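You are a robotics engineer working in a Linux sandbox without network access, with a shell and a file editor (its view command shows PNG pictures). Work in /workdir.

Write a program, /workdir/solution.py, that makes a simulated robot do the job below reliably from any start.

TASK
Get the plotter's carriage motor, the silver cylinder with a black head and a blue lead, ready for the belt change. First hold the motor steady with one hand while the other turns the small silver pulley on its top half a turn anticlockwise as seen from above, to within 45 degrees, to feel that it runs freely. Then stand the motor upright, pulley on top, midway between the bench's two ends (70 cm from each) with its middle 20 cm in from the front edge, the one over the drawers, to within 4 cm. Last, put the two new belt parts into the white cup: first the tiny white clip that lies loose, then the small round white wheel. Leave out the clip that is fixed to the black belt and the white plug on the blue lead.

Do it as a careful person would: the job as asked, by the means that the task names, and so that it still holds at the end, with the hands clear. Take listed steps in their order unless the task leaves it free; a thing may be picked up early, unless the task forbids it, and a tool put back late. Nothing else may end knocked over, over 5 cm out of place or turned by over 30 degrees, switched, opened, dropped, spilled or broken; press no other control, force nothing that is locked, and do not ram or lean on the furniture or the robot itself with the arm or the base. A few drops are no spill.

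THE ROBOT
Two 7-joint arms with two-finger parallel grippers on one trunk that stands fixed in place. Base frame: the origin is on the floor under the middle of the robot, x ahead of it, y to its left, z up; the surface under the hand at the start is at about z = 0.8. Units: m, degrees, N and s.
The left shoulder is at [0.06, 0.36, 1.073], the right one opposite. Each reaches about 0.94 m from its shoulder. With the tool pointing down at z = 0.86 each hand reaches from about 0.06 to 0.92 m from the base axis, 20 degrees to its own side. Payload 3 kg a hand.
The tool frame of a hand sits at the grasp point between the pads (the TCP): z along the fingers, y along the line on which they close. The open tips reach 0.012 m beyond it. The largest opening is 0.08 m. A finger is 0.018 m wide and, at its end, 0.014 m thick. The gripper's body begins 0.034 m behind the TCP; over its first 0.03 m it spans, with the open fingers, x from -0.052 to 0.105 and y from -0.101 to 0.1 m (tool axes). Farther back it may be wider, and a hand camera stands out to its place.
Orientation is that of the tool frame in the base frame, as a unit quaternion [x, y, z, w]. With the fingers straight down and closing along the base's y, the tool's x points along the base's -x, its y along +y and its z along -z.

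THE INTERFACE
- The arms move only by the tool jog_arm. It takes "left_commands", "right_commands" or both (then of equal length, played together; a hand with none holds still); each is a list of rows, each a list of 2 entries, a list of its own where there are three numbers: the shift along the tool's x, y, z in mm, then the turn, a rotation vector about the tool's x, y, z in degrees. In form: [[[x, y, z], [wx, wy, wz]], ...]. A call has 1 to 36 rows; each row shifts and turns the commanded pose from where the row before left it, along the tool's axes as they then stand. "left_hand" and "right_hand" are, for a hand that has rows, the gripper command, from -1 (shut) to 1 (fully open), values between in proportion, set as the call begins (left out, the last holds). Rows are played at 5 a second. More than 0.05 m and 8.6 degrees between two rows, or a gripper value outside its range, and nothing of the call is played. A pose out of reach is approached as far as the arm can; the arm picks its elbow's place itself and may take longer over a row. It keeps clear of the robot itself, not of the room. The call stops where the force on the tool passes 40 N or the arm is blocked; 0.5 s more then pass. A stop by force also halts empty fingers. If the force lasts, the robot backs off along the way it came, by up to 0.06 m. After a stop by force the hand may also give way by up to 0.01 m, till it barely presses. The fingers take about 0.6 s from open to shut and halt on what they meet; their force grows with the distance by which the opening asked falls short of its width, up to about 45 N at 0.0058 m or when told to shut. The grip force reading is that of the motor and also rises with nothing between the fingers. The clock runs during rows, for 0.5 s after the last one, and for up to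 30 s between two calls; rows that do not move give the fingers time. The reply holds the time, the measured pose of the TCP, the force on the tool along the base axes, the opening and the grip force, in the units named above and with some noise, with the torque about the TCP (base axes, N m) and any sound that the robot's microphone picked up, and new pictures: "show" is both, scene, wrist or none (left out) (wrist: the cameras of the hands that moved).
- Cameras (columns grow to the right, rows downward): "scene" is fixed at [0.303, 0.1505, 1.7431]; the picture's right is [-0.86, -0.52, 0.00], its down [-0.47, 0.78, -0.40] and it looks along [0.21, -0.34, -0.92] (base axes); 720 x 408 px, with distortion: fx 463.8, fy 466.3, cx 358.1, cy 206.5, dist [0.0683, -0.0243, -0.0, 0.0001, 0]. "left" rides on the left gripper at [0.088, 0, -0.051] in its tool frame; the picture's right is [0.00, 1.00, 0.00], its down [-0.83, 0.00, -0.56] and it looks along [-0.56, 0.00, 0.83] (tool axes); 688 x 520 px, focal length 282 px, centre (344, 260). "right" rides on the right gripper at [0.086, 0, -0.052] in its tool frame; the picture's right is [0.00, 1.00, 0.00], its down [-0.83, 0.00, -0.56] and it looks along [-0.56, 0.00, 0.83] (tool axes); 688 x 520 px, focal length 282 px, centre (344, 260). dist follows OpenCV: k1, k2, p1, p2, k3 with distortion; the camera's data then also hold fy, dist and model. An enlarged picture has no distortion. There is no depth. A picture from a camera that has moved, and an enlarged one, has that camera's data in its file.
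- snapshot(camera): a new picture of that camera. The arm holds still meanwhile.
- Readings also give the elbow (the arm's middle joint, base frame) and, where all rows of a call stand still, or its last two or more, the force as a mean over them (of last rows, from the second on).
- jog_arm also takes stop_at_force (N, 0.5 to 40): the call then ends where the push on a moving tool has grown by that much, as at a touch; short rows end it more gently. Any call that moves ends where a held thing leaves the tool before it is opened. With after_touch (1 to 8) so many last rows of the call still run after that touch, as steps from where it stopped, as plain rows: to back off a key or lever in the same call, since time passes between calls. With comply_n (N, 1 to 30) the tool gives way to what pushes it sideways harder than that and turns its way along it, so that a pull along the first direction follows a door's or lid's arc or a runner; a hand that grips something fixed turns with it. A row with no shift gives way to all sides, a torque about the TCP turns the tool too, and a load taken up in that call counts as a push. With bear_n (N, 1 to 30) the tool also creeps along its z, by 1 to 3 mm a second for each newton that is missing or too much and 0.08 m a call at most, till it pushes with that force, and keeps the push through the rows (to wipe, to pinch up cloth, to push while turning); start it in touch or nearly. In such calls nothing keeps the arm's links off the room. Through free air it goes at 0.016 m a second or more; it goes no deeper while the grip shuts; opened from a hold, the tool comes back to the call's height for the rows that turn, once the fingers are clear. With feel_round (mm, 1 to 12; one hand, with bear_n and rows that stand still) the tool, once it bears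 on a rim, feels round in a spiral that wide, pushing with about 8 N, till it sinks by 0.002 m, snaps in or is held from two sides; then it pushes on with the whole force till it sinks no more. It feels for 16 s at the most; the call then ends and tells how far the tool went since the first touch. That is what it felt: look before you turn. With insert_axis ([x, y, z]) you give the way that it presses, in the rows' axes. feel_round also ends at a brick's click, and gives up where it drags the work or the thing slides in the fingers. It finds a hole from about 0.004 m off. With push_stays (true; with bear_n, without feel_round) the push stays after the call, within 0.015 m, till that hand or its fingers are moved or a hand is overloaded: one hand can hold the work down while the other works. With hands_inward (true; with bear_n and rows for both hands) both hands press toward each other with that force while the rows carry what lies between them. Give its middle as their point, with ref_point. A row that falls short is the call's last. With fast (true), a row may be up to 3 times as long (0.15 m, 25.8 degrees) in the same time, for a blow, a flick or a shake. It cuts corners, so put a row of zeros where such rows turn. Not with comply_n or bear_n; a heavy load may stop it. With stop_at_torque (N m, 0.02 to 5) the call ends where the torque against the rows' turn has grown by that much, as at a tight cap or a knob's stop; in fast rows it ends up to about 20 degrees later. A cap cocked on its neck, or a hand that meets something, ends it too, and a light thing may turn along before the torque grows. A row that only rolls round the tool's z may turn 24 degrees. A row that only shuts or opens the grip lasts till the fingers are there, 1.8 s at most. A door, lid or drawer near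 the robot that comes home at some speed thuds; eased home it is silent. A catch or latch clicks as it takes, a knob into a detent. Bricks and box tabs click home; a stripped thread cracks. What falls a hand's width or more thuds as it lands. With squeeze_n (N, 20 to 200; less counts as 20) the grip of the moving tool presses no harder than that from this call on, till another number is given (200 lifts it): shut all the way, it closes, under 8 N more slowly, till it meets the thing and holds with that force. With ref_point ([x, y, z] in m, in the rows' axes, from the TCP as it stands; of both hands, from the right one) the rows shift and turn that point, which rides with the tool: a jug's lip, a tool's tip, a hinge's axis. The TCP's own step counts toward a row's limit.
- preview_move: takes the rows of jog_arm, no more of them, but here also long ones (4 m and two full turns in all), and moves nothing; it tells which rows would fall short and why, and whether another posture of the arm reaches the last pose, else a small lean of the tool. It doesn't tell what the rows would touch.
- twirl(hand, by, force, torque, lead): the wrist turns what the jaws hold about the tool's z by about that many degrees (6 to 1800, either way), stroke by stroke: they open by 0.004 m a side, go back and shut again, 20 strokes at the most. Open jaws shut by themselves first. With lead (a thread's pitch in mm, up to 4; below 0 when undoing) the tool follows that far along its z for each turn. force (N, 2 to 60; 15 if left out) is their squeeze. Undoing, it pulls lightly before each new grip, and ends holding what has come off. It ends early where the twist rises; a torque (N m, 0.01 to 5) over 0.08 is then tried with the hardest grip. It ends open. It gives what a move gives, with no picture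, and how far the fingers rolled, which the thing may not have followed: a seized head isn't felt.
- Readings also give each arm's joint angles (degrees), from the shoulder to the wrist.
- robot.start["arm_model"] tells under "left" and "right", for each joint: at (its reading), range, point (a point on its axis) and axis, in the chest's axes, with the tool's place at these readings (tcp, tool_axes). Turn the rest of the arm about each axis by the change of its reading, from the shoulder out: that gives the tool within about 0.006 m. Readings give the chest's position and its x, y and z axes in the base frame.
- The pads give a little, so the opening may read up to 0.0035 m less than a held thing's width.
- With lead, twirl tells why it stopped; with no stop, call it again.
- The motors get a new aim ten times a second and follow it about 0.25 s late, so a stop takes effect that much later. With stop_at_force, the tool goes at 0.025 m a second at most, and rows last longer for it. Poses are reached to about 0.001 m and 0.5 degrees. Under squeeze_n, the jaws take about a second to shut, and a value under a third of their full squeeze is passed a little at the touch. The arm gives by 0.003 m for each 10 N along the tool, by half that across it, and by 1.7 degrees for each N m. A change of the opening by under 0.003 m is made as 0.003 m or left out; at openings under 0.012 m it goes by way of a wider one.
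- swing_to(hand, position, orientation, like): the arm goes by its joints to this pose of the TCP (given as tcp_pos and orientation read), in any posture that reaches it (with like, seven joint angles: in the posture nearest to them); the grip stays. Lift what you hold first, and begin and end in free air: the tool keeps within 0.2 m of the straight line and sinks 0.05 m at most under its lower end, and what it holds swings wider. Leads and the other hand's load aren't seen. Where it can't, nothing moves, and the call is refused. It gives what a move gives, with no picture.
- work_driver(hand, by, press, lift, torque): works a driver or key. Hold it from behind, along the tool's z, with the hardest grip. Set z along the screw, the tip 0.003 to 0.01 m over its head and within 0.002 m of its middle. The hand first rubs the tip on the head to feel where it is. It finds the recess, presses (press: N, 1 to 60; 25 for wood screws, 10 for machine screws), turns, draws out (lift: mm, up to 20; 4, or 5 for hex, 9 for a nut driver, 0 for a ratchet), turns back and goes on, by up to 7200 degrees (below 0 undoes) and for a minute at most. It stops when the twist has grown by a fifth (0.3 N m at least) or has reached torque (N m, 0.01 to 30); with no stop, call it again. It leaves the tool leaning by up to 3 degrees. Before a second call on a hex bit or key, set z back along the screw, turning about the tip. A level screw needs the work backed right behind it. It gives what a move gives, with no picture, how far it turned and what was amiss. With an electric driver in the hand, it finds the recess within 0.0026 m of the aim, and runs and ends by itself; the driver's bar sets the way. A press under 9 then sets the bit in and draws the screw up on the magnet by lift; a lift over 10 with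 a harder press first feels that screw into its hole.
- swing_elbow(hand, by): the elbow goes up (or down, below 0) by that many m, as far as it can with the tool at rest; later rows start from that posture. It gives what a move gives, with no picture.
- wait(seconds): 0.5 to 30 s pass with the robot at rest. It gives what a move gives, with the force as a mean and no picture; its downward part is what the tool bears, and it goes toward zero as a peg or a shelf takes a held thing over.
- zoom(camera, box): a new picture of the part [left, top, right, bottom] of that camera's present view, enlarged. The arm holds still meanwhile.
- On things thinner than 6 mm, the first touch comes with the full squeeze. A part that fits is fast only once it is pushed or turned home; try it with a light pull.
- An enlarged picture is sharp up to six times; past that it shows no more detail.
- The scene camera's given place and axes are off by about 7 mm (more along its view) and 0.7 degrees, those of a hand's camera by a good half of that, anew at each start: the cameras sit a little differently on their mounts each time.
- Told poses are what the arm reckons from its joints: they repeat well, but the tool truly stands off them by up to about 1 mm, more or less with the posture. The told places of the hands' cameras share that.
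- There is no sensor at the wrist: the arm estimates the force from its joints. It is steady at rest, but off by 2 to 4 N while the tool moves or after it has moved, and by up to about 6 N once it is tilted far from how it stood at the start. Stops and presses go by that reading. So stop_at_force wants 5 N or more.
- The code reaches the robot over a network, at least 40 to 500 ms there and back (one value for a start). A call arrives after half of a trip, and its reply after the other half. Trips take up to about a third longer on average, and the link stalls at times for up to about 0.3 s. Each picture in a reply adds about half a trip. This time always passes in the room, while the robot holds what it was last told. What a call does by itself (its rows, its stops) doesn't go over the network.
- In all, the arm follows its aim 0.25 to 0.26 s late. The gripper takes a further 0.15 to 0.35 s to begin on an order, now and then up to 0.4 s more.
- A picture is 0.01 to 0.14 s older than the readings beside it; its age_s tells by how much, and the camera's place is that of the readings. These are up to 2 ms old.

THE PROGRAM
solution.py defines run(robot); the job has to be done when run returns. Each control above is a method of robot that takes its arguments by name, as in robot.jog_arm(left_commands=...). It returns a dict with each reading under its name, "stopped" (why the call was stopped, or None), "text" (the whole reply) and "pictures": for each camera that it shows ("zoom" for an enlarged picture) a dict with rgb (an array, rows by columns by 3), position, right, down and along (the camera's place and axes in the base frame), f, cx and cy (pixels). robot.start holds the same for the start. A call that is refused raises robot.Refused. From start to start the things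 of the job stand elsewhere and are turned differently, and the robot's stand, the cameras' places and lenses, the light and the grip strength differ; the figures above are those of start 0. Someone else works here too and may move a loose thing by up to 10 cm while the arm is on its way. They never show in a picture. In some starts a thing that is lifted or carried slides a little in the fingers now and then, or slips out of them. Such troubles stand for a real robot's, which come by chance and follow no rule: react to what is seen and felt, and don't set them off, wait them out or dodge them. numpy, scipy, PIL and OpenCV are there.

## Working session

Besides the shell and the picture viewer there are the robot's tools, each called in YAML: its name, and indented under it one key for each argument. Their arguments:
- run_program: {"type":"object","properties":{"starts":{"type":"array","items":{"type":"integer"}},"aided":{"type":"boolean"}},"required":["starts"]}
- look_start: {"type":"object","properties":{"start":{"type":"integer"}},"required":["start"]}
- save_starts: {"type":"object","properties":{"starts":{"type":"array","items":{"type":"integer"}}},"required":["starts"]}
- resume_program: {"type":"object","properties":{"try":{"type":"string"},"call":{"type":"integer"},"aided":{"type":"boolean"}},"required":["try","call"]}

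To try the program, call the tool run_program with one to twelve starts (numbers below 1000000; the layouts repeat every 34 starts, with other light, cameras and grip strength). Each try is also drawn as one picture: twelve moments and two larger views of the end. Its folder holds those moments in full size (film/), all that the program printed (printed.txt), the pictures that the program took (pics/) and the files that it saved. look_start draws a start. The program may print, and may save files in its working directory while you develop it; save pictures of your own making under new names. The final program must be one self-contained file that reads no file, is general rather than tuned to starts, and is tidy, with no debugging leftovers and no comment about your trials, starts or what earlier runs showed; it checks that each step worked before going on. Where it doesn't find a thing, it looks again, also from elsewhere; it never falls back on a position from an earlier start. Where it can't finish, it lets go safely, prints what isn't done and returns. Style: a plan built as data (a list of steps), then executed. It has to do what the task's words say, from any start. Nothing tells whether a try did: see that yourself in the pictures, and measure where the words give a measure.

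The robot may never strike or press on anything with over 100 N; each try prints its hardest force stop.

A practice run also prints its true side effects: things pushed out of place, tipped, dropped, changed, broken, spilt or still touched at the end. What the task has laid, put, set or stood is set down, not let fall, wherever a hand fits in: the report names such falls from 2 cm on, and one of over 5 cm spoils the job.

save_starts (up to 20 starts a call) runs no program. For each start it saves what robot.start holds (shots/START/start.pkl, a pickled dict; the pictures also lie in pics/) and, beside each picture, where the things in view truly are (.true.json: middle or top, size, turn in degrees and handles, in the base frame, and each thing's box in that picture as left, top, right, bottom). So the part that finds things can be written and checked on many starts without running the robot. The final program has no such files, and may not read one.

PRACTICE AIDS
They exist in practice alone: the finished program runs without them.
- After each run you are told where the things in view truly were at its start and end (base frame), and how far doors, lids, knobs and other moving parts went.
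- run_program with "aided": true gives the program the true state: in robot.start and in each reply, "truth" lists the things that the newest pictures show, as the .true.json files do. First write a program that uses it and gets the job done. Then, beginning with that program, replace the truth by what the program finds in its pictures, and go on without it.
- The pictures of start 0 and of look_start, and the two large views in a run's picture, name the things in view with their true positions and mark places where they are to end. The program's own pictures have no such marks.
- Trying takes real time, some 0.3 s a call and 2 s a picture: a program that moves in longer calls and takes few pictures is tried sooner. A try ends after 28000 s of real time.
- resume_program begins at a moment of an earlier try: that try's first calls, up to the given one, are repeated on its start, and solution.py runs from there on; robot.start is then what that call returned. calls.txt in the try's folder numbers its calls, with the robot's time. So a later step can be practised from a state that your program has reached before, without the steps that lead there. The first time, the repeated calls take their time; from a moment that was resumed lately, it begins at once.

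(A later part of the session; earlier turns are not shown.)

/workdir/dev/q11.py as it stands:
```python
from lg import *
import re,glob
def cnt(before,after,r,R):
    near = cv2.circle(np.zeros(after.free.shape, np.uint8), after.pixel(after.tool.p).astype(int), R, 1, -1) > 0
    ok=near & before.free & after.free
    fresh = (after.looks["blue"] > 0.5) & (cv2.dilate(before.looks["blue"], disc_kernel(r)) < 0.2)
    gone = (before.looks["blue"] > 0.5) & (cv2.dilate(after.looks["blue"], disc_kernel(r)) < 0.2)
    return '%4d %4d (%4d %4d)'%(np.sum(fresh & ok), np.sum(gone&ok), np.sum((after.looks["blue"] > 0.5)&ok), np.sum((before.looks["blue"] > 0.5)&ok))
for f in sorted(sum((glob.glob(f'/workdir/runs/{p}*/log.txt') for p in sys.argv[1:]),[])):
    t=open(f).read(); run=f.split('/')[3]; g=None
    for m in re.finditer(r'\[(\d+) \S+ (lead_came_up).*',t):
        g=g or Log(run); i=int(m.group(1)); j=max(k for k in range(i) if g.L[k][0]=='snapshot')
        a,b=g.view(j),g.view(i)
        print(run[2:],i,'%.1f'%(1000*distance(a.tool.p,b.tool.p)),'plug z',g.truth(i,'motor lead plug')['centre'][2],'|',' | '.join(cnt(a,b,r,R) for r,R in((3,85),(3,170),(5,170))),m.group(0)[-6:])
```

```bash
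cd /workdir/runs; grep "as_part\|locate_part\|survey" 017_start1043/log.txt | cut -c1-190 | sed -n 1,24p; echo; grep "as_part\|locate_part\|survey\|came_up\|set_down" 017_start1077/log.txt | cut -c1-190| sed -n 5,40p; echo; grep "as_part\|came_up\|set_down\|shut\|TRUTH motor lead\|TRUTH spare idl" 017_start1009/log.txt | cut -c1-150 | sed -n 12,80p; cd ../dev; python3 q11.py 017
```

```text
[25 30s] survey _ -> None bench [0.34  0.016] blobs [0.553 0.12 ]x6 [0.496 0.122]x5 [ 0.761 -0.101]x3 [ 0.549 -0.523]x2 [ 0.847 -0.208]x3 [ 0.818 -0.607]x2 [ 0.606 -0.004]x1 [0.943 0.455]x1
[114 195s] as_part ([ 0.7637 -0.108 ],62.1027,[0.0159 0.0091],0.9688,0.0000,0.0000,0.0000,1) clip -> T(0.7637,-0.1080,62,s0.98) 
[114 195s] as_part ([ 0.7637 -0.1081],62.1027,[0.016  0.0093],0.9757,0.0000,0.0000,0.0000,1) clip -> T(0.7637,-0.1081,62,s0.97) 
[114 195s] locate_part _ clip -> (T(0.7637,-0.1080,62,s0.98),[]) 
[141 242s] as_part ([0.5448 0.1165],18.0042,[0.0274 0.0243],0.7483,0.0649,14.2072,0.0000,1) wheel -> None 
[154 256s] as_part ([ 0.8471 -0.2116],8.1301,[0.0223 0.0208],0.9794,0.3345,0.0000,0.0000,1) wheel -> None 
[154 256s] as_part ([ 0.849  -0.2217],97.1250,[0.0423 0.0257],0.9041,0.1189,0.0000,0.0000,1) wheel -> None 
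[161 263s] as_part ([ 0.5442 -0.5286],90.0000,[0.0286 0.0201],0.9637,0.2469,40.3533,0.0000,1) wheel -> None 
[190 297s] survey _ -> None bench [0.34  0.016] blobs [0.549 0.122]x4 [0.484 0.121]x6 [ 0.546 -0.523]x2 [ 0.846 -0.208]x3 [0.945 0.45 ]x3 [ 0.817 -0.606]x1
[194 304s] as_part ([0.5488 0.1182],18.4349,[0.0272 0.0241],0.7612,0.0648,13.8927,0.0000,1) wheel -> None 
[204 312s] as_part ([ 0.8505 -0.2128],8.3659,[0.0221 0.0206],0.9871,0.3352,0.0000,0.0000,1) wheel -> None 
[204 312s] as_part ([ 0.8524 -0.2232],97.2750,[0.0423 0.0256],0.9056,0.1188,0.0000,0.0000,1) wheel -> None 
[218 335s] as_part ([ 0.5476 -0.5276],90.0000,[0.0286 0.0199],0.9687,0.2546,36.1025,0.0000,1) wheel -> None 
[244 365s] survey _ -> None bench [0.34  0.016] blobs [0.552 0.121]x3 [0.483 0.119]x4 [ 0.55  -0.525]x2 [ 0.819 -0.609]x2 [ 0.847 -0.195]x2 [0.944 0.453]x1
[248 372s] as_part ([0.5489 0.1182],18.4349,[0.0276 0.0241],0.7521,0.0639,13.4529,0.0000,1) wheel -> None 
[265 396s] locate_part _ wheel -> None 
[279 416s] as_part ([0.5496 0.118 ],19.6538,[0.0269 0.0244],0.7580,0.0650,13.5358,0.0000,1) wheel -> None 
[292 429s] as_part ([ 0.5477 -0.5318],90.0000,[0.0289 0.0201],0.9646,0.2515,29.9474,0.0000,1) wheel -> None 
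[323 472s] survey _ -> None bench [0.34  0.016] blobs [0.552 0.121]x6 [0.481 0.121]x5 [ 0.631 -0.501]x1 [ 0.55  -0.523]x2 [ 0.847 -0.208]x2 [0.533 0.063]x1 [ 0.818 -0.607]x1 [0.579 0.078]x1 
[327 480s] as_part ([0.5487 0.1182],18.4349,[0.0276 0.0241],0.7567,0.0641,13.3741,0.0000,1) wheel -> None 
[337 488s] as_part ([ 0.8505 -0.2127],8.1301,[0.0223 0.0207],0.9784,0.3358,0.0007,0.0000,1) wheel -> None 
[337 488s] as_part ([ 0.8524 -0.223 ],97.2750,[0.0423 0.0257],0.9057,0.1183,0.0000,0.0000,1) wheel -> None 
[344 493s] as_part ([ 0.5477 -0.5317],90.0000,[0.0289 0.0201],0.9623,0.2494,29.8412,0.0000,1) wheel -> None 
[375 527s] survey _ -> None bench [0.34  0.016] blobs [0.552 0.121]x5 [0.482 0.119]x5 [ 0.55  -0.524]x2 [ 0.847 -0.203]x2 [ 0.819 -0.608]x2 [0.58  0.078]x1 [0.942 0.454]x1 [0.604 0.073]x1

[114 206s] locate_part _ clip -> (T(0.7632,-0.1074,62,s0.98),[]) 
[144 258s] as_part ([0.548  0.1184],24.3411,[0.0268 0.0245],0.7528,0.0656,14.0846,0.0000,1) wheel -> None 
[163 281s] as_part ([ 0.8507 -0.2112],7.8831,[0.0227 0.0206],0.9776,0.3324,0.0044,0.0000,1) wheel -> None 
[163 281s] as_part ([ 0.8531 -0.2214],95.8774,[0.0423 0.0257],0.9083,0.1174,0.0000,0.0000,1) wheel -> None 
[192 317s] survey _ -> None bench [0.34 0.02] blobs [0.55  0.119]x5 [0.485 0.116]x7 [ 0.548 -0.527]x2 [ 0.847 -0.212]x2 [0.944 0.453]x1 [ 0.819 -0.615]x2 [ 0.84  -0.185]x1
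[196 328s] as_part ([0.5484 0.119 ],18.4349,[0.028  0.0235],0.7490,0.0643,14.5951,0.0000,1) wheel -> None 
[206 337s] as_part ([ 0.8506 -0.2114],7.8831,[0.0221 0.0204],0.9820,0.3357,0.0000,0.0000,1) wheel -> None 
[206 337s] as_part ([ 0.8526 -0.2217],96.7890,[0.0422 0.0257],0.9048,0.1175,0.0000,0.0000,1) wheel -> None 
[213 344s] as_part ([ 0.5479 -0.53  ],90.0000,[0.0289 0.0196],0.9653,0.2641,29.7323,0.0000,1) wheel -> None 
[242 381s] survey _ -> None bench [0.34 0.02] blobs [0.551 0.124]x3 [0.482 0.12 ]x4 [ 0.55  -0.528]x2 [0.586 0.09 ]x1 [ 0.82  -0.617]x1 [ 0.845 -0.19 ]x2 [0.944 0.456]x1
[249 392s] as_part ([0.5478 0.1184],23.7026,[0.0268 0.0244],0.7529,0.0654,14.6149,0.0000,1) wheel -> None 
[259 402s] as_part ([ 0.5477 -0.5299],90.0000,[0.0286 0.0199],0.9703,0.2625,30.3253,0.0000,1) wheel -> None 
[270 420s] locate_part _ wheel -> None 
[287 446s] as_part ([0.5479 0.1186],23.1986,[0.0266 0.0243],0.7568,0.0657,15.0785,0.0000,1) wheel -> None 
[297 456s] as_part ([ 0.5475 -0.53  ],90.0000,[0.0289 0.0199],0.9601,0.2582,29.4353,0.0000,1) wheel -> None 
[331 506s] survey _ -> None bench [0.34 0.02] blobs [0.551 0.124]x6 [0.48  0.121]x6 [ 0.547 -0.529]x3 [ 0.847 -0.213]x1 [ 0.82  -0.614]x2 [0.579 0.091]x1 [ 0.845 -0.195]x1 [0.942 0.458]x1
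[338 515s] as_part ([0.5485 0.1189],23.7026,[0.0257 0.0244],0.7673,0.0679,15.9822,0.0000,1) wheel -> T(0.5485,0.1189,24,s0.67) 
[338 515s] locate_part _ wheel -> (T(0.5485,0.1189,24,s0.67),<223>) 
[347 537s] lead_came_up _ _ -> True 
[352 554s] set_down _ right [0.5486 0.1194 0.8187] (P(0.538,0.142,0.819,f-66,p0),P(0.575,0.159,0.819,f-66,p0)) -> None 
[369 580s] as_part ([0.5678 0.1509],135.0000,[0.0235 0.0233],0.8066,0.0703,17.5829,0.0000,1) wheel -> T(0.5678,0.1509,135,s0.89) 
[369 580s] locate_part _ wheel -> (T(0.5678,0.1509,135,s0.89),<173>) 
[380 607s] lead_came_up _ _ -> True 
[385 624s] set_down _ right [0.5675 0.1503 0.8186] (P(0.550,0.133,0.819,f45,p0),P(0.522,0.161,0.819,f45,p0)) -> None 
[402 647s] as_part ([0.5527 0.177 ],90.0000,[0.0234 0.0234],0.7983,0.1035,26.9429,0.0000,1) wheel -> T(0.5527,0.1770,90,s0.87) 
[402 647s] locate_part _ wheel -> (T(0.5527,0.1770,90,s0.87),<146>) 
[413 676s] lead_came_up _ _ -> False 

[141 218s] as_part ([0.5465 0.1166],24.7751,[0.0259 0.0244],0.7678,0.0666,15.1491,0.0000,1) wheel -> T(0.5465,0.1166,25,s0.65) 
[148 239s] shut right 25 -> 0.0145 at P(0.548,0.120,0.820,f-50,p12) w 0.0145 F [-1.3, 1.0, 5.9]
[149 241s]    TRUTH spare idler pulley [0.538, 0.129, 0.866] -4.0 0 moved 61
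[149 241s]    TRUTH motor lead plug [0.49, 0.123, 0.815] 82.0 32 moved 13
[150 241s] lead_came_up _ _ -> True 
[151 248s]    TRUTH spare idler pulley [0.549, 0.121, 0.807] -4.0 0 moved 61
[151 248s]    TRUTH motor lead plug [0.479, 0.119, 0.806] 91.0 90 moved 15
[152 250s]    TRUTH motor lead plug [0.472, 0.115, 0.806] 89.0 90 moved 8
[153 252s] set_down _ right [0.5477 0.1203 0.8201] () -> None 
[168 266s] as_part ([0.5509 0.119 ],155.7723,[0.0234 0.0233],0.8232,0.0825,12.1120,0.0000,1) wheel -> T(0.5509,0.1190,156,s0.86) 
[175 283s]    TRUTH motor lead plug [0.478, 0.115, 0.806] 94.0 90 moved 7
[175 283s] shut right 25 -> 0.0150 at P(0.551,0.119,0.819,f-84,p0) w 0.0150 F [-1.9, 1.6, 3.9]
[176 284s]    TRUTH spare idler pulley [0.55, 0.121, 0.867] -6.0 0 moved 60
[176 284s]    TRUTH motor lead plug [0.505, 0.112, 0.811] 90.0 28 moved 28
[177 284s] lead_came_up _ _ -> True 
[178 291s]    TRUTH spare idler pulley [0.55, 0.121, 0.807] -6.0 0 moved 60
[178 291s]    TRUTH motor lead plug [0.48, 0.113, 0.806] 96.0 90 moved 26
[179 293s]    TRUTH motor lead plug [0.476, 0.113, 0.806] 96.0 90 moved 4
[182 300s] set_down _ right [0.5508 0.1192 0.8191] (P(0.548,0.144,0.819,f-84,p0),P(0.588,0.148,0.819,f-84,p0)) -> None 
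[194 312s] as_part ([0.5507 0.1205],1.3020,[0.0232 0.0232],0.8438,0.1096,30.4312,0.0000,1) wheel -> T(0.5507,0.1205,1,s0.78) 
[201 330s]    TRUTH motor lead plug [0.472, 0.115, 0.806] 99.0 90 moved 4
[201 330s] shut right 25 -> 0.0150 at P(0.548,0.122,0.818,f46,p0) w 0.0150 F [-0.7, -0.6, 2.3]
[202 331s]    TRUTH spare idler pulley [0.549, 0.122, 0.866] -9.0 1 moved 59
[202 331s]    TRUTH motor lead plug [0.495, 0.116, 0.811] 92.0 32 moved 24
[203 331s] lead_came_up _ _ -> True 
[204 338s]    TRUTH spare idler pulley [0.549, 0.123, 0.807] -9.0 1 moved 59
[204 338s]    TRUTH motor lead plug [0.472, 0.122, 0.806] 91.0 90 moved 24
[208 346s] set_down _ right [0.5485 0.122  0.8178] (P(0.566,0.140,0.818,f46,p0),P(0.537,0.168,0.818,f46,p0)) -> None 
[220 359s] as_part ([0.5478 0.1196],165.6186,[0.0245 0.0235],0.8231,0.0753,17.0023,0.0000,1) wheel -> T(0.5478,0.1196,166,s0.78) 
[227 380s]    TRUTH spare idler pulley [0.547, 0.123, 0.807] -5.0 0 moved 2
[227 380s]    TRUTH motor lead plug [0.479, 0.122, 0.806] 93.0 90 moved 7
[227 380s] shut right 25 -> 0.0150 at P(0.548,0.120,0.819,f-74,p0) w 0.0150 F [-2.0, -1.2, 1.5]
[228 382s]    TRUTH spare idler pulley [0.546, 0.121, 0.868] -5.0 0 moved 61
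[228 382s]    TRUTH motor lead plug [0.503, 0.116, 0.813] 75.0 28 moved 26
[229 382s] lead_came_up _ _ -> True 
[230 388s]    TRUTH spare idler pulley [0.546, 0.121, 0.807] -5.0 0 moved 61
[230 388s]    TRUTH motor lead plug [0.477, 0.119, 0.806] 94.0 90 moved 27
[231 390s]    TRUTH motor lead plug [0.468, 0.119, 0.806] 92.0 90 moved 9
[232 392s]    TRUTH spare idler pulley [0.54, 0.14, 0.807] -23.0 0 moved 20
[232 392s]    TRUTH motor lead plug [0.463, 0.127, 0.806] 108.0 90 moved 9
[233 394s]    TRUTH spare idler pulley [0.57, 0.15, 0.807] -32.0 0 moved 32
[233 394s]    TRUTH motor lead plug [0.469, 0.128, 0.806] 96.0 90 moved 6
[234 397s] set_down _ right [0.5477 0.1198 0.8185] (P(0.541,0.144,0.819,f-74,p0),P(0.580,0.155,0.819,f-74,p0)) -> None 
[251 419s] as_part ([0.5694 0.1503],45.0000,[0.0235 0.0233],0.8206,0.0725,18.3483,0.0000,1) wheel -> T(0.5694,0.1503,45,s0.87) 
[260 442s] shut right 25 -> 0.0150 at P(0.570,0.150,0.818,f45,p-0) w 0.0150 F [-1.7, 1.6, 2.6]
[261 443s]    TRUTH spare idler pulley [0.571, 0.151, 0.868] -34.0 0 moved 61
[261 443s]    TRUTH motor lead plug [0.484, 0.135, 0.811] 97.0 44 moved 17
[262 443s] lead_came_up _ _ -> True 
[263 450s]    TRUTH spare idler pulley [0.57, 0.151, 0.807] -34.0 0 moved 61
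[263 450s]    TRUTH motor lead plug [0.472, 0.138, 0.806] 85.0 89 moved 13
[266 456s]    TRUTH spare idler pulley [0.553, 0.175, 0.807] -60.0 0 moved 29
[266 456s]    TRUTH motor lead plug [0.443, 0.15, 0.806] 99.0 90 moved 30
[267 458s] set_down _ right [0.5704 0.1503 0.818 ] (P(0.553,0.133,0.818,f45,p-0),P(0.524,0.161,0.818,f45,p-0)) -> None 
[284 478s] as_part ([0.5526 0.1755],18.4349,[0.0235 0.0234],0.8269,0.0828,17.6052,0.0000,1) wheel -> T(0.5526,0.1755,18,s0.87) 
[293 500s]    TRUTH spare idler pulley [0.551, 0.175, 0.807] -60.0 0 moved 2
[293 500s] shut right 25 -> 0.0150 at P(0.551,0.175,0.818,f-251,p-0) w 0.0150 F [-1.9, 0.8, 2.3]
[294 501s]    TRUTH spare idler pulley [0.55, 0.176, 0.866] -60.0 0 moved 59
[295 501s] lead_came_up _ _ -> False 
[297 510s]    TRUTH spare idler pulley [0.686, -0.179, 0.87] -83.0 7 moved 380
[298 513s]    TRUTH spare idler pulley [0.56, -0.271, 0.874] -89.0 7 moved 156
[300 516s]    TRUTH spare idler pulley [0.558, -0.279, 0.825] -89.0 7 moved 50
[301 517s]    TRUTH spare idler pulley [0.557, -0.28, 0.811] -89.0 0 moved 14
7_start1009 150 1.1 plug z 0.815 |  151  119 ( 151  119) |  745  594 (1272 1030) |  677  546 (1272 1030)  True 
7_start1009 177 0.1 plug z 0.811 |   88    0 ( 330  236) |  692  546 (1335 1099) |  617  491 (1335 1099)  True 
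7_start1009 203 1.4 plug z 0.811 |  191   89 ( 191   89) |  706  607 ( 838  696) |  618  533 ( 838  696)  True 
7_start1009 229 1.0 plug z 0.813 |   82    0 ( 431  295) |  755  520 (1513 1133) |  598  464 (1513 1133)  True 
7_start1009 262 1.5 plug z 0.811 |   94    0 (  94    0) |  841  407 ( 841  407) |  841  407 ( 841  407)  True 
7_start1009 295 1.3 plug z 0.806 |    0    0 (   0    0) |    0    0 ( 228  225) |    0    0 ( 228  225) False 
7_start1063 171 0.8 plug z 0.806 |    0    0 ( 436  387) |    0    0 (1069  996) |    0    0 (1069  996) False 
7_start1077 347 0.3 plug z 0.814 |  135  145 ( 470  433) |  918  886 (1325 1274) |  847  812 (1325 1274)  True 
7_start1077 380 1.3 plug z 0.811 |   65    0 (  65    0) |  728  428 ( 728  428) |  728  428 ( 728  428)  True 
7_start1077 413 2.0 plug z 0.806 |    0    0 (   0    0) |    3    3 ( 286  277) |    0    0 ( 286  277) False 
7_start1081 165 0.9 plug z 0.806 |    0  130 (  88  253) |  163  131 (1149 1254) |  133  127 (1149 1254) False 
7_start1151 156 0.5 plug z 0.806 |    0  184 (  91  270) |    0  184 ( 948 1148) |    0  176 ( 948 1148) False 
```

```bash
cd /workdir; ls; ls src dev; wc -l src/*.py; cat src/a_shapes.py
```

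```text
dev
pics
runs
shots
solution.py
src
start0
dev:
ba.pkl
ba.py
base.py
col.py
cz.pkl
ds.py
e1.py
e2.py
e3.py
ed.py
ex1.py
ex2.py
ex3.py
ex4.py
head.py
kin.py
lg.py
m.png
m0.png
m1.png
m2.png
mont.py
p1.py
p2.py
p3.py
p4.py
p5.py
p6.py
p7.py
p8.py
pad.pkl
pad.py
pad2.py
pad3.py
pk.py
pz.pkl
q1.py
q10.py
q11.py
q2.py
q3.py
q4.py
q5.py
q6.py
q7.py
q8.py
q9.py
sh.py
sm.py
t1.py
t2.py
t3.py
t4.py
t5.py
tab.py
tab2.py
tv.py
x1.py
x2.py
x3.py
x4.py
x5.py
x6.py

src:
a_shapes.py
b_vision.py
build.sh
c_arm.py
clean.py
d_plan.py
e_job.py
z_dev.py
   191 src/a_shapes.py
   354 src/b_vision.py
   225 src/c_arm.py
  1459 src/clean.py
   165 src/d_plan.py
   524 src/e_job.py
    65 src/z_dev.py
  2983 total
"""Get the plotter's carriage motor ready for the belt change.

The left hand holds the motor while the right one turns its pulley, the motor
is stood at its place, and the clip and the wheel go into the cup. Everything
is found with the hand cameras. Lengths are in m and angles in degrees, except
in the shape tables, which are in mm.
"""
import itertools
from collections import namedtuple
from dataclasses import dataclass, replace

import cv2
import numpy as np
from scipy.ndimage import gaussian_filter1d, map_coordinates, maximum_filter1d, median_filter
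from scipy.spatial.transform import Rotation

BENCH_Z = 0.80
BENCH_LENGTH = 1.40
GOAL_INSET = 0.20
UP = np.array([0.0, 0.0, 1.0])
TOOL_DOWN = np.diag([-1.0, 1.0, -1.0])


class Failed(Exception):
    """A step did not work out."""


# ---------------------------------------------------------------- geometry

Pose = namedtuple("Pose", "p R")


def spin(axis, angle):
    return Rotation.from_rotvec(np.multiply(axis, angle), degrees=True).as_matrix()


def heading(angle):
    return np.array([np.cos(np.radians(angle)), np.sin(np.radians(angle)), 0.0])


def bearing(vector):
    return np.degrees(np.arctan2(vector[1], vector[0]))


def wrap(angle, period=360):
    return (angle + period / 2) % period - period / 2


def distance(a, b):
    return np.linalg.norm(np.subtract(a, b), axis=-1)


def at_height(xy, height):
    return np.array([xy[0], xy[1], BENCH_Z + height])


def ramp(value, zero, one):
    return np.clip((value - zero) / (one - zero), 0, 1)


class Grid:
    """Square cells on a level plane; columns run along x and rows along y."""

    def __init__(self, low, high, cell):
        self.low, self.cell = np.asarray(low, float), cell
        columns, rows = np.ceil((high - self.low) / cell).astype(int) + 1
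        self.xy = self.low + cell * np.dstack(np.meshgrid(np.arange(columns), np.arange(rows)))

    @classmethod
    def around(cls, xy, reach, cell):
        return cls(np.subtract(xy, reach), np.add(xy, reach), cell)

    def points(self, height):
        return np.dstack([self.xy, np.full(self.xy.shape[:2], BENCH_Z + height)])

    def place(self, index):
        return self.low + self.cell * np.asarray(index)


# ------------------------------------------------------------------ shapes

def circle(radius, x=0, y=0):
    return [(x + radius * heading(a)[0], y + radius * heading(a)[1]) for a in range(0, 360, 15)]


def oblong(length, breadth):
    return [(x * length / 2, y * breadth / 2) for x, y in ((-1, -1), (1, -1), (1, 1), (-1, 1))]


def solid(outline, bottom, top, top_outline=None):
    """A convex upright solid, as its lower and its upper ring of corners."""
    rings = ((outline, bottom), (top_outline or outline, top))
    return np.array([[(x, y, z) for x, y in ring] for ring, z in rings]) / 1000


# solids show in the picture as `look`; `extra` ones only take up room. `level` is the height of the main
# outline, `size` that outline's length and breadth, and `fill` the part of the oblong round it that it fills.
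Shape = namedtuple("Shape", "look level solids extra size fill", defaults=((), None, None))

MOTOR = Shape("dark", 0.104, solids=[
    solid(circle(27.3), 79, 106),
    solid([(-15, 22), (-14, 30), (-3, 33), (9, 30), (11, 24), (0, 0)], 91, 106),
    solid([(18, 20), (48, 17), (55, 11), (54, -9), (46, -16), (26, -23), (16, -21)], 94, 106),
    solid([(0, -25), (2, -40), (10, -48), (12, -48), (12, -24)], 94, 106),
    solid([(23, -26), (45, -24), (57, -56), (37, -56)], 100, 108),
], extra=[
    solid(circle(24.5), 0, 79),
    solid(circle(9), 106, 132),
    solid([(10, -24), (10, -48), (38, -56), (58, -56), (58, 9), (50, 9)], 94, 117),
    solid(circle(5, 46, 0), 68, 94),
])
BARREL_WIDTH = 0.048
MOTOR_MIDDLE = np.array([0.0075, -0.005, 0.0])
PULLEY = Shape("light", 0.132, [solid(circle(9), 131, 132)])
PULLEY_WIDTH = 0.018

WHITE = "shaded white"
CUP = Shape(WHITE, 0.055, [solid(circle(33), 0, 55, circle(41.5))])
CUP_INSIDE = Shape(WHITE, 0.055, [solid(circle(31), 3, 55, circle(39.5))])
CUP_FLOOR = 0.003

# The ways in which each part can rest on the bench, the usual one first.
PARTS = {
    "clip": [
        Shape(WHITE, 0.009, [solid(oblong(16, 9), 0, 9), solid(oblong(14, 4), 9, 21)], (), (0.016, 0.0092), 0.96),
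        Shape(WHITE, 0.007, [solid(oblong(21, 16), 0, 8)], (), (0.021, 0.0162), 0.94),
        Shape(WHITE, 0.015, [solid(oblong(21, 8), 0, 16)], (), (0.0215, 0.0095), 0.79),
    ],
    "wheel": [
        Shape(WHITE, 0.014, [solid(circle(12), 0, 14)], (), (0.0235, 0.0235), 0.79),
        Shape(WHITE, 0.012, [solid(oblong(23, 21), 0, 23)], (), (0.0238, 0.0218), 0.89),
    ],
}
PART_HEIGHT = 0.021
PLUG_SIZE = (0.0185, 0.0123)
SMALL_THING = Shape(WHITE, 0.02, [solid(circle(13), 0, 21), solid(circle(6), 0, 21)])


@dataclass
class Thing:
    """A shape that stands somewhere on the bench."""
    shape: Shape
    xy: np.ndarray
    yaw: float = 0.0
    score: float = 0.0

    def placed(self, solids):
        return [s @ spin(UP, self.yaw).T + at_height(self.xy, 0) for s in solids]

    def skin(self, spacing=0.006):
        """Points all over the thing's sides."""
        points = []
        for low, high in self.placed([*self.shape.solids, *self.shape.extra]):
            levels = np.linspace(low, high, int((high[0, 2] - low[0, 2]) / spacing) + 2)
            for ring in levels:
                for a, b in zip(ring, np.roll(ring, 1, 0)):
                    points.append(np.linspace(a, b, int(distance(a, b) / (2 * spacing)) + 1, endpoint=False))
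        return np.vstack(points)


def hand_boxes(opening):
    """The hand as boxes in the tool frame: rows of (low corner, high corner), fingers first."""
    finger = [((-9, 0, -3), (9, 14.5, 12)), ((-9.5, 0, -9), (9.5, 18, -3)),
              ((-10, 0, -15), (10, 21.5, -9)), ((-10.5, 0, -34), (10.5, 26, -15))]
    body = [((-22, -102, -66), (22, 102, -32)), ((-33, -102, -110), (33, 102, -66)),
            ((-52, -18, -83), (-22, 18, -45)), ((22, -16, -110), (112, 16, -48)), ((-50, -90, -220), (50, 90, -110))]
    one = np.array(finger) / 1000 + [0, opening / 2, 0]
    other = np.sort(one * [1, -1, 1], axis=1)
    return np.concatenate([one, other, np.array(body) / 1000])


def clearance(pose, boxes, points, enough=0.03):
    """The least distance from boxes that ride on the tool to the points, below zero inside."""
    local = (points - pose.p) @ pose.R
    local = local[((local > boxes[:, 0].min(0) - enough) & (local < boxes[:, 1].max(0) + enough)).all(1)]
    gaps = np.maximum(boxes[:, None, 0] - local, local - boxes[:, None, 1])
    return (np.linalg.norm(np.maximum(gaps, 0), axis=2) + np.minimum(gaps.max(2), 0)).min(initial=enough)


def rise_needed(pose, boxes, points, margin):
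    """How far boxes that ride on the tool must rise to be above all the points; below zero if they are."""
    local, up = (points - pose.p) @ pose.R, UP @ pose.R + 1e-9
    faces = np.array([local - boxes[:, None, 0] + margin, local - boxes[:, None, 1] - margin]) / up
    enter, leave = faces.min(0).max(2), faces.max(0).min(2)
    return leave[enter < leave].max(initial=-1)


def corners(box):
    return np.array(list(itertools.product(*box.T)))
```

```bash
cd /workdir; cat src/b_vision.py
```

```text
# ------------------------------------------------------------------ vision

class View:
    """A picture from a hand's camera, with what each pixel looks like."""

    def __init__(self, picture, tool, opening):
        self.tool, self.opening = tool, opening
        self.told_eye = self.eye = np.array(picture["position"])
        self.axes = np.array([picture["right"], picture["down"], picture["along"]]).T
        self.f, self.centre = picture["f"], np.array([picture["cx"], picture["cy"]]) - 0.5
        blur = 0.7 if self.f < 400 else 1.5
        red, green, blue = cv2.split(np.log(cv2.GaussianBlur(picture["rgb"].astype(np.float32), (0, 0), blur) + 12))
        self.colour = np.dstack([(red + green + blue) / 3, green - blue, red - green])
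        self.looks = {"light": self.colour[..., 0].copy()}
        self.free = None

    def pixel(self, points):
        local = (points - self.eye) @ self.axes
        return self.centre + self.f * local[..., :2] / np.maximum(local[..., 2:], 1e-4)

    def cast(self, pixels, height):
        rays = np.insert((pixels - self.centre) / self.f, 2, 1, axis=-1) @ self.axes.T
        return onto_plane(self.eye, rays, height)

    def mount(self, offset):
        """Correct the camera's place, and mark the pixels that the hand does not hide."""
        self.eye = self.told_eye + self.tool.R @ offset
        hidden = np.zeros(self.colour.shape[:2], np.uint8)
        for box in (*hand_boxes(self.opening)[:8], np.array([(-0.02, -0.1, -0.05), (0.022, 0.1, -0.03)])):
            grown = corners(box + [[-0.0015], [0.0015]]) @ self.tool.R.T + self.tool.p
            cv2.fillConvexPoly(hidden, cv2.convexHull(self.pixel(grown).astype(np.int32)), 1)
        self.free = hidden == 0

    def wood_samples(self):
        """The colours of the pixels that show the middle of the workspace."""
        rows, columns = np.nonzero(self.free[::8, ::8])
        xy = self.cast(np.c_[columns, rows] * 8.0, 0)
        return self.colour[rows * 8, columns * 8][(np.abs(xy - [0.62, 0]) < [0.2, 0.55]).all(1)]

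    def classify(self, wood):
        """Compare each pixel with the bench round it; `wood` is the bench's usual colour."""
        small = cv2.resize(self.colour, None, fx=1 / 8, fy=1 / 8, interpolation=cv2.INTER_AREA)
        alike = (np.abs(small - wood)[..., 1:] < 0.07).all(2)
        usual = np.median(small[alike], axis=0) if alike.sum() > 50 else wood
        bench = usual
        for _ in range(3):
            weight = (np.abs(small - bench) < [0.5, 0.06, 0.07]).all(2, keepdims=True).astype(np.float32)
            bench = (cv2.GaussianBlur(small * weight, (0, 0), 5) + 1e-3 * usual) \
                / (cv2.GaussianBlur(weight, (0, 0), 5)[..., None] + 1e-3)
        light, yellow, red = cv2.split(self.colour - cv2.resize(bench.astype(np.float32), self.free.shape[::-1]))
        pale = -(yellow + red) + 0.25 * np.maximum(light - 0.15, 0)
        grey = ramp(pale, 0.07, 0.19) * ramp(np.abs(yellow - 1.3 * red), 0.40, 0.28) * ramp(pale, 0.85, 0.70)
        other = np.maximum(ramp(np.abs(pale), 0.08, 0.20), ramp(np.abs(yellow - red), 0.10, 0.22))
        black = ramp(light, -1.1, -1.5)
        thing = np.maximum(other, black)
        self.looks.update({
            "thing": thing,
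            "near thing": cv2.dilate(thing, disc_kernel(2)),
            "white": grey * ramp(light, -0.25, 0.05),
            "shaded white": grey * ramp(light, -1.3, -1.0),
            "dark": np.maximum(grey * (0.6 + 0.4 * ramp(light, 0, -0.35)), black),
            "blue": ramp(pale, 0.5, 0.8) * ramp(light, 0.1, -0.1),
        })

    def sample(self, look, points):
        """How much each point of an array of them has that look; NaN where it is not in view."""
        pixels = np.clip(self.pixel(points), -10, 5000).astype(np.float32)
        image = np.where(self.free, self.looks[look], np.nan).astype(np.float32)
        return cv2.remap(image, pixels, None, cv2.INTER_LINEAR, borderValue=np.nan)

    def find(self, thing, reach, turns=(0,)):
        """The best fit of the thing within reach of where it is thought to be."""
        for _ in range(2):
            span = max(np.abs(s[..., :2]).max() for s in thing.shape.solids)
            grid = Grid.around(thing.xy, reach + 2 * span + 0.04, 0.001 if span > 0.02 else 0.0005)
            image = self.sample(thing.shape.look, grid.points(thing.shape.level))
            thing = best_fit(score_map(image, grid, thing, turns, self.eye), grid, thing, reach)
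            reach, turns = 0.006, (0,) if len(turns) == 1 else np.arange(-6, 7, 1.5)
        return thing


def onto_plane(eye, rays, height):
    fall = np.minimum(rays[..., 2:], -1e-3)
    return eye[:2] + rays[..., :2] * (BENCH_Z + height - eye[2]) / fall


def disc_kernel(radius):
    size = 2 * int(round(radius)) + 1
    return cv2.getStructuringElement(cv2.MORPH_ELLIPSE, (size, size))


def silhouette(thing, solids, eye, half, cell):
    """The solids as seen from the eye (or from straight above), on the plane of the main outline."""
    image = np.zeros((2 * half + 1,) * 2, np.uint8)
    for points in thing.placed(solids):
        points = points.reshape(-1, 3)
        flat = points[:, :2] if eye is None else onto_plane(eye, points - eye, thing.shape.level)
        cells = np.clip((flat - thing.xy) / cell + half, -2000, 2000)
        cv2.fillConvexPoly(image, cv2.convexHull((cells * 16).astype(np.int32)), 1, shift=4)
    return image


def score_map(image, grid, thing, turns, eye=None):
    """For each cell: how much more the look shows inside the outline than round it, and at which yaw."""
    image = np.nan_to_num(image - 0.5).astype(np.float32)
    span = max(np.abs(s[..., :2]).max() for s in thing.shape.solids)
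    half = int((1.5 * span + 0.03) / grid.cell)
    band = disc_kernel(max(2, min(0.008, span / 3) / grid.cell))
    scores = []
    for turn in turns:
        turned = replace(thing, yaw=thing.yaw + turn)
        body = silhouette(turned, thing.shape.solids, eye, half, grid.cell)
        extra = silhouette(turned, thing.shape.extra, eye, half, grid.cell)
        ring = cv2.dilate(body, band) & ~body & ~extra
        scores.append(cv2.filter2D(image, -1, body / body.sum() - ring / ring.sum(), borderType=cv2.BORDER_CONSTANT))
    return np.max(scores, axis=0), thing.yaw + np.take(turns, np.argmax(scores, axis=0))


def best_fit(maps, grid, thing, reach):
    scores, yaws = maps
    scores = np.where(distance(grid.xy, thing.xy) <= reach, scores, -1)
    best = np.unravel_index(scores.argmax(), scores.shape)
    return replace(thing, xy=grid.xy[best], yaw=yaws[best], score=float(scores[best]))


def camera_offset(views):
    """How far the camera is off its told place, from where the edges of the open pads show."""
    view = views[0]
    light = np.mean([v.looks["light"] for v in views], axis=0)
    edge, outward = [], []
    for side, part in itertools.product((-1, 1), np.linspace(0.15, 0.85, 5)):
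        across = side * (view.opening / 2 + 0.007 * part)
        edge += [(0.0088, across, 0.0117), (-0.0088, across, -0.0028),
                 (0.0088, side * (view.opening / 2 + 0.0081), -0.0028 + 0.0145 * part)]
        outward += [(0, 0, 0.0005), (-0.0005, 0, 0), (0, side * 0.0005, 0)]
    edge, outward = np.array(edge), np.array(outward)

    def light_at(points):
        local = (points @ view.tool.R.T + view.tool.p - view.told_eye) @ view.axes
        pixels = view.centre + view.f * local[..., :2] / local[..., 2:]
        return map_coordinates(light, [pixels[..., 1], pixels[..., 0]], order=1, mode="nearest")

    offset = np.zeros(3)
    for reach, step in ((0.016, 0.0008), (0.001, 0.0002)):
        steps = np.arange(-reach, reach + step / 2, step)
        offsets = offset + np.array(list(itertools.product(steps, repeat=3)))
        shifted = edge - offsets[:, None]
        contrast = np.tanh(light_at(shifted + outward) - light_at(shifted - outward)).mean(1)
        offset = offsets[contrast.argmax()]
    return offset, contrast.max()


def samples(views, look, points):
    return np.array([view.sample(look, points) for view in views])


Bench = namedtuple("Bench", "front inward")


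def find_bench(views):
    """The middle of the bench's front edge and the direction in from it, or None."""
    grid = Grid((0.1, -1.0), np.array([1.0, 1.0]), 0.002)
    thing = np.fmax.reduce(samples(views, "thing", grid.points(0)))

    def edge_strength(points, outward):
        cells = [(points + side * 0.006 * outward - grid.low) / grid.cell for side in (1, -1)]
        outside, inside = (map_coordinates(thing, [c[..., 1], c[..., 0]], order=0, cval=np.nan) for c in cells)
        return gaussian_filter1d(np.nan_to_num(outside - inside).mean(1), 2)

    fronts = []
    depths = np.arange(0.15, 0.6, 0.002)
    for angle in np.arange(-12, 12.1, 0.25):
        inward, left = heading(angle)[:2], heading(angle + 90)[:2]
        strength = edge_strength(depths[:, None, None] * inward + np.linspace(-0.5, 0.5, 60)[:, None] * left, -inward)
        fronts.append((strength.max(), angle, depths[strength.argmax()]))
    front_strength, angle, depth = max(fronts)
    inward, left = heading(angle)[:2], heading(angle + 90)[:2]
    shifts = np.arange(-0.25, 0.25, 0.002)
    line = (depth + np.linspace(0.02, 0.3, 40))[:, None] * inward
    ends = sum(edge_strength(line + (shifts + side * BENCH_LENGTH / 2)[:, None, None] * left, side * left)
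               for side in (-1, 1))
    if front_strength < 0.35 or ends.max() < 0.5:
        return None
    return Bench(depth * inward + shifts[ends.argmax()] * left, inward)


def bench_grid(bench, cell, margin=0.01):
    """A grid over the bench, and which of its cells lie on the bench top."""
    grid = Grid(bench.front - [0.1, 0.8], bench.front + [0.7, 0.8], cell)
    return grid, on_bench(bench, grid.xy, margin)


def on_bench(bench, xy, margin):
    depth = (xy - bench.front) @ bench.inward
    along = (xy - bench.front) @ [-bench.inward[1], bench.inward[0]]
    return (depth > margin) & (depth < 0.62 - margin) & (np.abs(along) < BENCH_LENGTH / 2 - margin)


def likely_places(views, bench, shape, turns=(0,), count=4):
    """Where a tall thing may stand, the likeliest place first."""
    grid, top = bench_grid(bench, 0.003, margin=0.05)
    seen = samples(views, shape.look, grid.points(shape.level))
    image = np.nansum(seen, axis=0) / (np.isfinite(seen).sum(0) + 1)
    scores, yaws = score_map(image, grid, Thing(shape, bench.front), turns)
    scores[~top] = -1
    found = []
    for _ in range(count):
        found.append(best_fit((scores, yaws), grid, Thing(shape, bench.front), 2))
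        scores[distance(grid.xy, found[-1].xy) < 0.06] = -1
    return found


# A small white thing, which fills the part `fill` of the oblong round it. Of a ring close round it, `crowded` is
# the part that is not bare bench, `blue` the blue area (mm2), and `belted` the dark area off the barer of its ends.
Blob = namedtuple("Blob", "xy yaw size fill crowded blue belted sightings", defaults=(1,))


def covered(view, grid, height, things, spare):
    """The cells of the grid at that height that the things cover in the view, with some room to spare."""
    mask = np.zeros(grid.xy.shape[:2], np.uint8)
    for thing in things:
        for body in thing.placed([*thing.shape.solids, *thing.shape.extra]):
            cells = (onto_plane(view.eye, body.reshape(-1, 3) - view.eye, height) - grid.low) / grid.cell
            cv2.fillConvexPoly(mask, cv2.convexHull(np.round(cells).astype(np.int32)), 1)
    return cv2.dilate(mask, disc_kernel(spare / grid.cell)) > 0


def white_blobs(view, grid, tall_things=(), look="white"):
    """The small white things on the grid; the tall things are left out of the picture."""
    points = grid.points(0.011)
    white, dark, blue, thing = (view.sample(name, points) for name in (look, "dark", "blue", "thing"))
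    white[covered(view, grid, 0.011, tall_things, 0.001)] = 0
    near_tall = covered(view, grid, 0.011, tall_things, 0.004)
    dark[near_tall] = thing[near_tall] = 0
    mask = cv2.morphologyEx((white > 0.5).astype(np.uint8), cv2.MORPH_CLOSE, disc_kernel(0.001 / grid.cell))
    under_lead = cv2.dilate((blue > 0.5).astype(np.uint8), disc_kernel(0.004 / grid.cell))
    mask |= cv2.morphologyEx(mask, cv2.MORPH_CLOSE, disc_kernel(0.004 / grid.cell)) & under_lead
    mask = cv2.morphologyEx(mask, cv2.MORPH_OPEN, disc_kernel(0.0012 / grid.cell))
    blobs = []
    for outline in cv2.findContours(mask, cv2.RETR_EXTERNAL, cv2.CHAIN_APPROX_SIMPLE)[0]:
        middle, sides, angle = cv2.minAreaRect(outline)
        size = (np.sort(sides)[::-1] + 0.5) * grid.cell
        if not (0.009 < size[0] < 0.045 and size[1] > 0.004):
            continue
        body = cv2.drawContours(np.zeros_like(mask), [outline], 0, 1, -1)
        ring = cv2.dilate(body, disc_kernel(0.008 / grid.cell)) > cv2.dilate(body, disc_kernel(0.003 / grid.cell))
        if np.isfinite(thing[ring]).mean() < 0.9 or np.nanmean(thing[ring]) > 0.5:
            continue
        xy, yaw, area = grid.place(middle), angle + (90 if sides[1] > sides[0] else 0), (grid.cell * 1000) ** 2
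        along, across = ((grid.xy[ring] - xy) @ spin(UP, yaw)[:2, :2]).T
        ends = [np.nansum(dark[ring][(side * along > 0) & (np.abs(across) < 0.005)]) for side in (-1, 1)]
        fill = cv2.contourArea(cv2.convexHull(outline)) / np.prod(sides)
        blobs.append(Blob(xy, yaw, size, fill, np.nanmean(thing[ring]), np.nansum(blue[ring]) * area, min(ends) * area))
    return blobs


def sightings(views, bench):
    """(eye, blob) pairs for the small white things that the views show on the bench."""
    grid = bench_grid(bench, 0.001)[0]
    return [(view.eye, blob) for view in views for blob in white_blobs(view, grid) if on_bench(bench, blob.xy, 0.005)]


def hides(thing, eye, xy):
    """Whether the thing stands between the eye and a place on the bench."""
    for body in thing.placed([*thing.shape.solids, *thing.shape.extra]):
        outline = cv2.convexHull(onto_plane(eye, body.reshape(-1, 3) - eye, 0.011).astype(np.float32))
        if cv2.pointPolygonTest(outline, tuple(xy), True) > -0.004:
            return True
    return False


def small_things(seen):
    """The blobs of some sightings, each once and as the steepest view shows it."""
    blobs = []
    for _, blob in sorted(seen, key=lambda pair: distance(pair[1].xy, pair[0][:2]) / (pair[0][2] - BENCH_Z)):
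        if all(distance(blob.xy, other.xy) > 0.017 for other in blobs):
            blobs.append(blob._replace(sightings=sum(distance(blob.xy, other.xy) <= 0.017 for _, other in seen)))
    return blobs


def misfit(blob, name):
    """How far the blob's size is from that of the named part, however that rests."""
    return min(distance(shape.size, blob.size) for shape in PARTS[name])


def unlikeness(blob, name):
    """A rough rank for a blob that may have been seen from far off and at a slant."""
    size = 60 * misfit(blob, name) + 60 * abs(blob.size[1] - PARTS[name][0].size[1])
    return size + 4 * blob.crowded + 0.4 * (blob.blue + blob.belted > 2) + 1 / blob.sightings


def as_part(blob, name):
    """A blob seen close up as the named part, or None. The plug and the belt's own clip have tethers."""
    errors = [distance(shape.size, blob.size) + 0.012 * abs(shape.fill - blob.fill) for shape in PARTS[name]]
    error, shape = min(errors), PARTS[name][np.argmin(errors)]
    on_lead = blob.blue > 1 and distance(PLUG_SIZE, blob.size) < error + 0.001
    on_belt = name == "clip" and blob.belted > 3
    score = 1 - 100 * error - blob.crowded
    if error > 0.0035 or score < 0.55 or on_lead or on_belt:
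        return None
    return Thing(shape, blob.xy, blob.yaw, score)


def surroundings(view, part, tall_things):
    """Points on the low things that lie round a part."""
    grid = Grid.around(part.xy, 0.06, 0.002)
    points = grid.points(0.004)
    known = covered(view, grid, 0.004, [part], 0.004) | covered(view, grid, 0.004, tall_things, 0.006)
    return points[(view.sample("thing", points) > 0.8) & ~known]


def lead_came_up(before, after):
    """Whether blue shows in new places near the fingers, in the second of two views from the same pose."""
    near = cv2.circle(np.zeros(after.free.shape, np.uint8), after.pixel(after.tool.p).astype(int), 170, 1, -1) > 0
    fresh = (after.looks["blue"] > 0.5) & (cv2.dilate(before.looks["blue"], disc_kernel(5)) < 0.2)
    return np.sum(fresh & near & before.free & after.free) > 250


def pulley_mark(view, pulley):
    """The direction of the black mark on the pulley's top, or None."""
    rays = np.array([heading(angle) for angle in range(360)])
    points = at_height(pulley.xy, PULLEY.level) + np.linspace(0.005, 0.007, 9)[:, None, None] * rays
    light = gaussian_filter1d(view.sample("light", points).mean(0), 2, mode="wrap")
    dip = median_filter(light, 41, mode="wrap") - light
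    others = dip[np.abs(wrap(np.arange(360) - dip.argmax())) > 25]
    return dip.argmax() if dip.max() > max(0.08, 2 * others.max()) else None


# What lies in the cup: places on its edges, counted from the cup's middle, and the area (mm2) that they span.
Contents = namedtuple("Contents", "places area")


def cup_contents(view, cup):
    grid = Grid.around(cup.xy, 0.035, 0.0003)
    light = np.nan_to_num(view.sample("light", grid.points(0.01)))
    sharpness = np.hypot(*np.gradient(light - cv2.GaussianBlur(light, (0, 0), 4)))
    edges = (sharpness > 0.045) & (distance(grid.xy, cup.xy) < 0.026)
    _, labels, stats, _ = cv2.connectedComponentsWithStats(edges.astype(np.uint8))
    places = grid.xy[edges & (stats[labels, cv2.CC_STAT_AREA] > 25)] - cup.xy
    area = cv2.contourArea(cv2.convexHull(np.float32(1000 * places))) if len(places) else 0
    return Contents(places[::10], area)


def clutter(views, bench):
    """Points that fill the room in which no view sees through to the bare bench."""
    grid, filled = bench_grid(bench, 0.007)
    points = []
    for height in (0.003, *np.arange(0.01, 0.2, 0.01)):
        layer = grid.points(height)
        filled &= np.fmin.reduce(samples(views, "near thing", layer)) > 0.4
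        points.append(layer[filled])
    return np.vstack(points)
```

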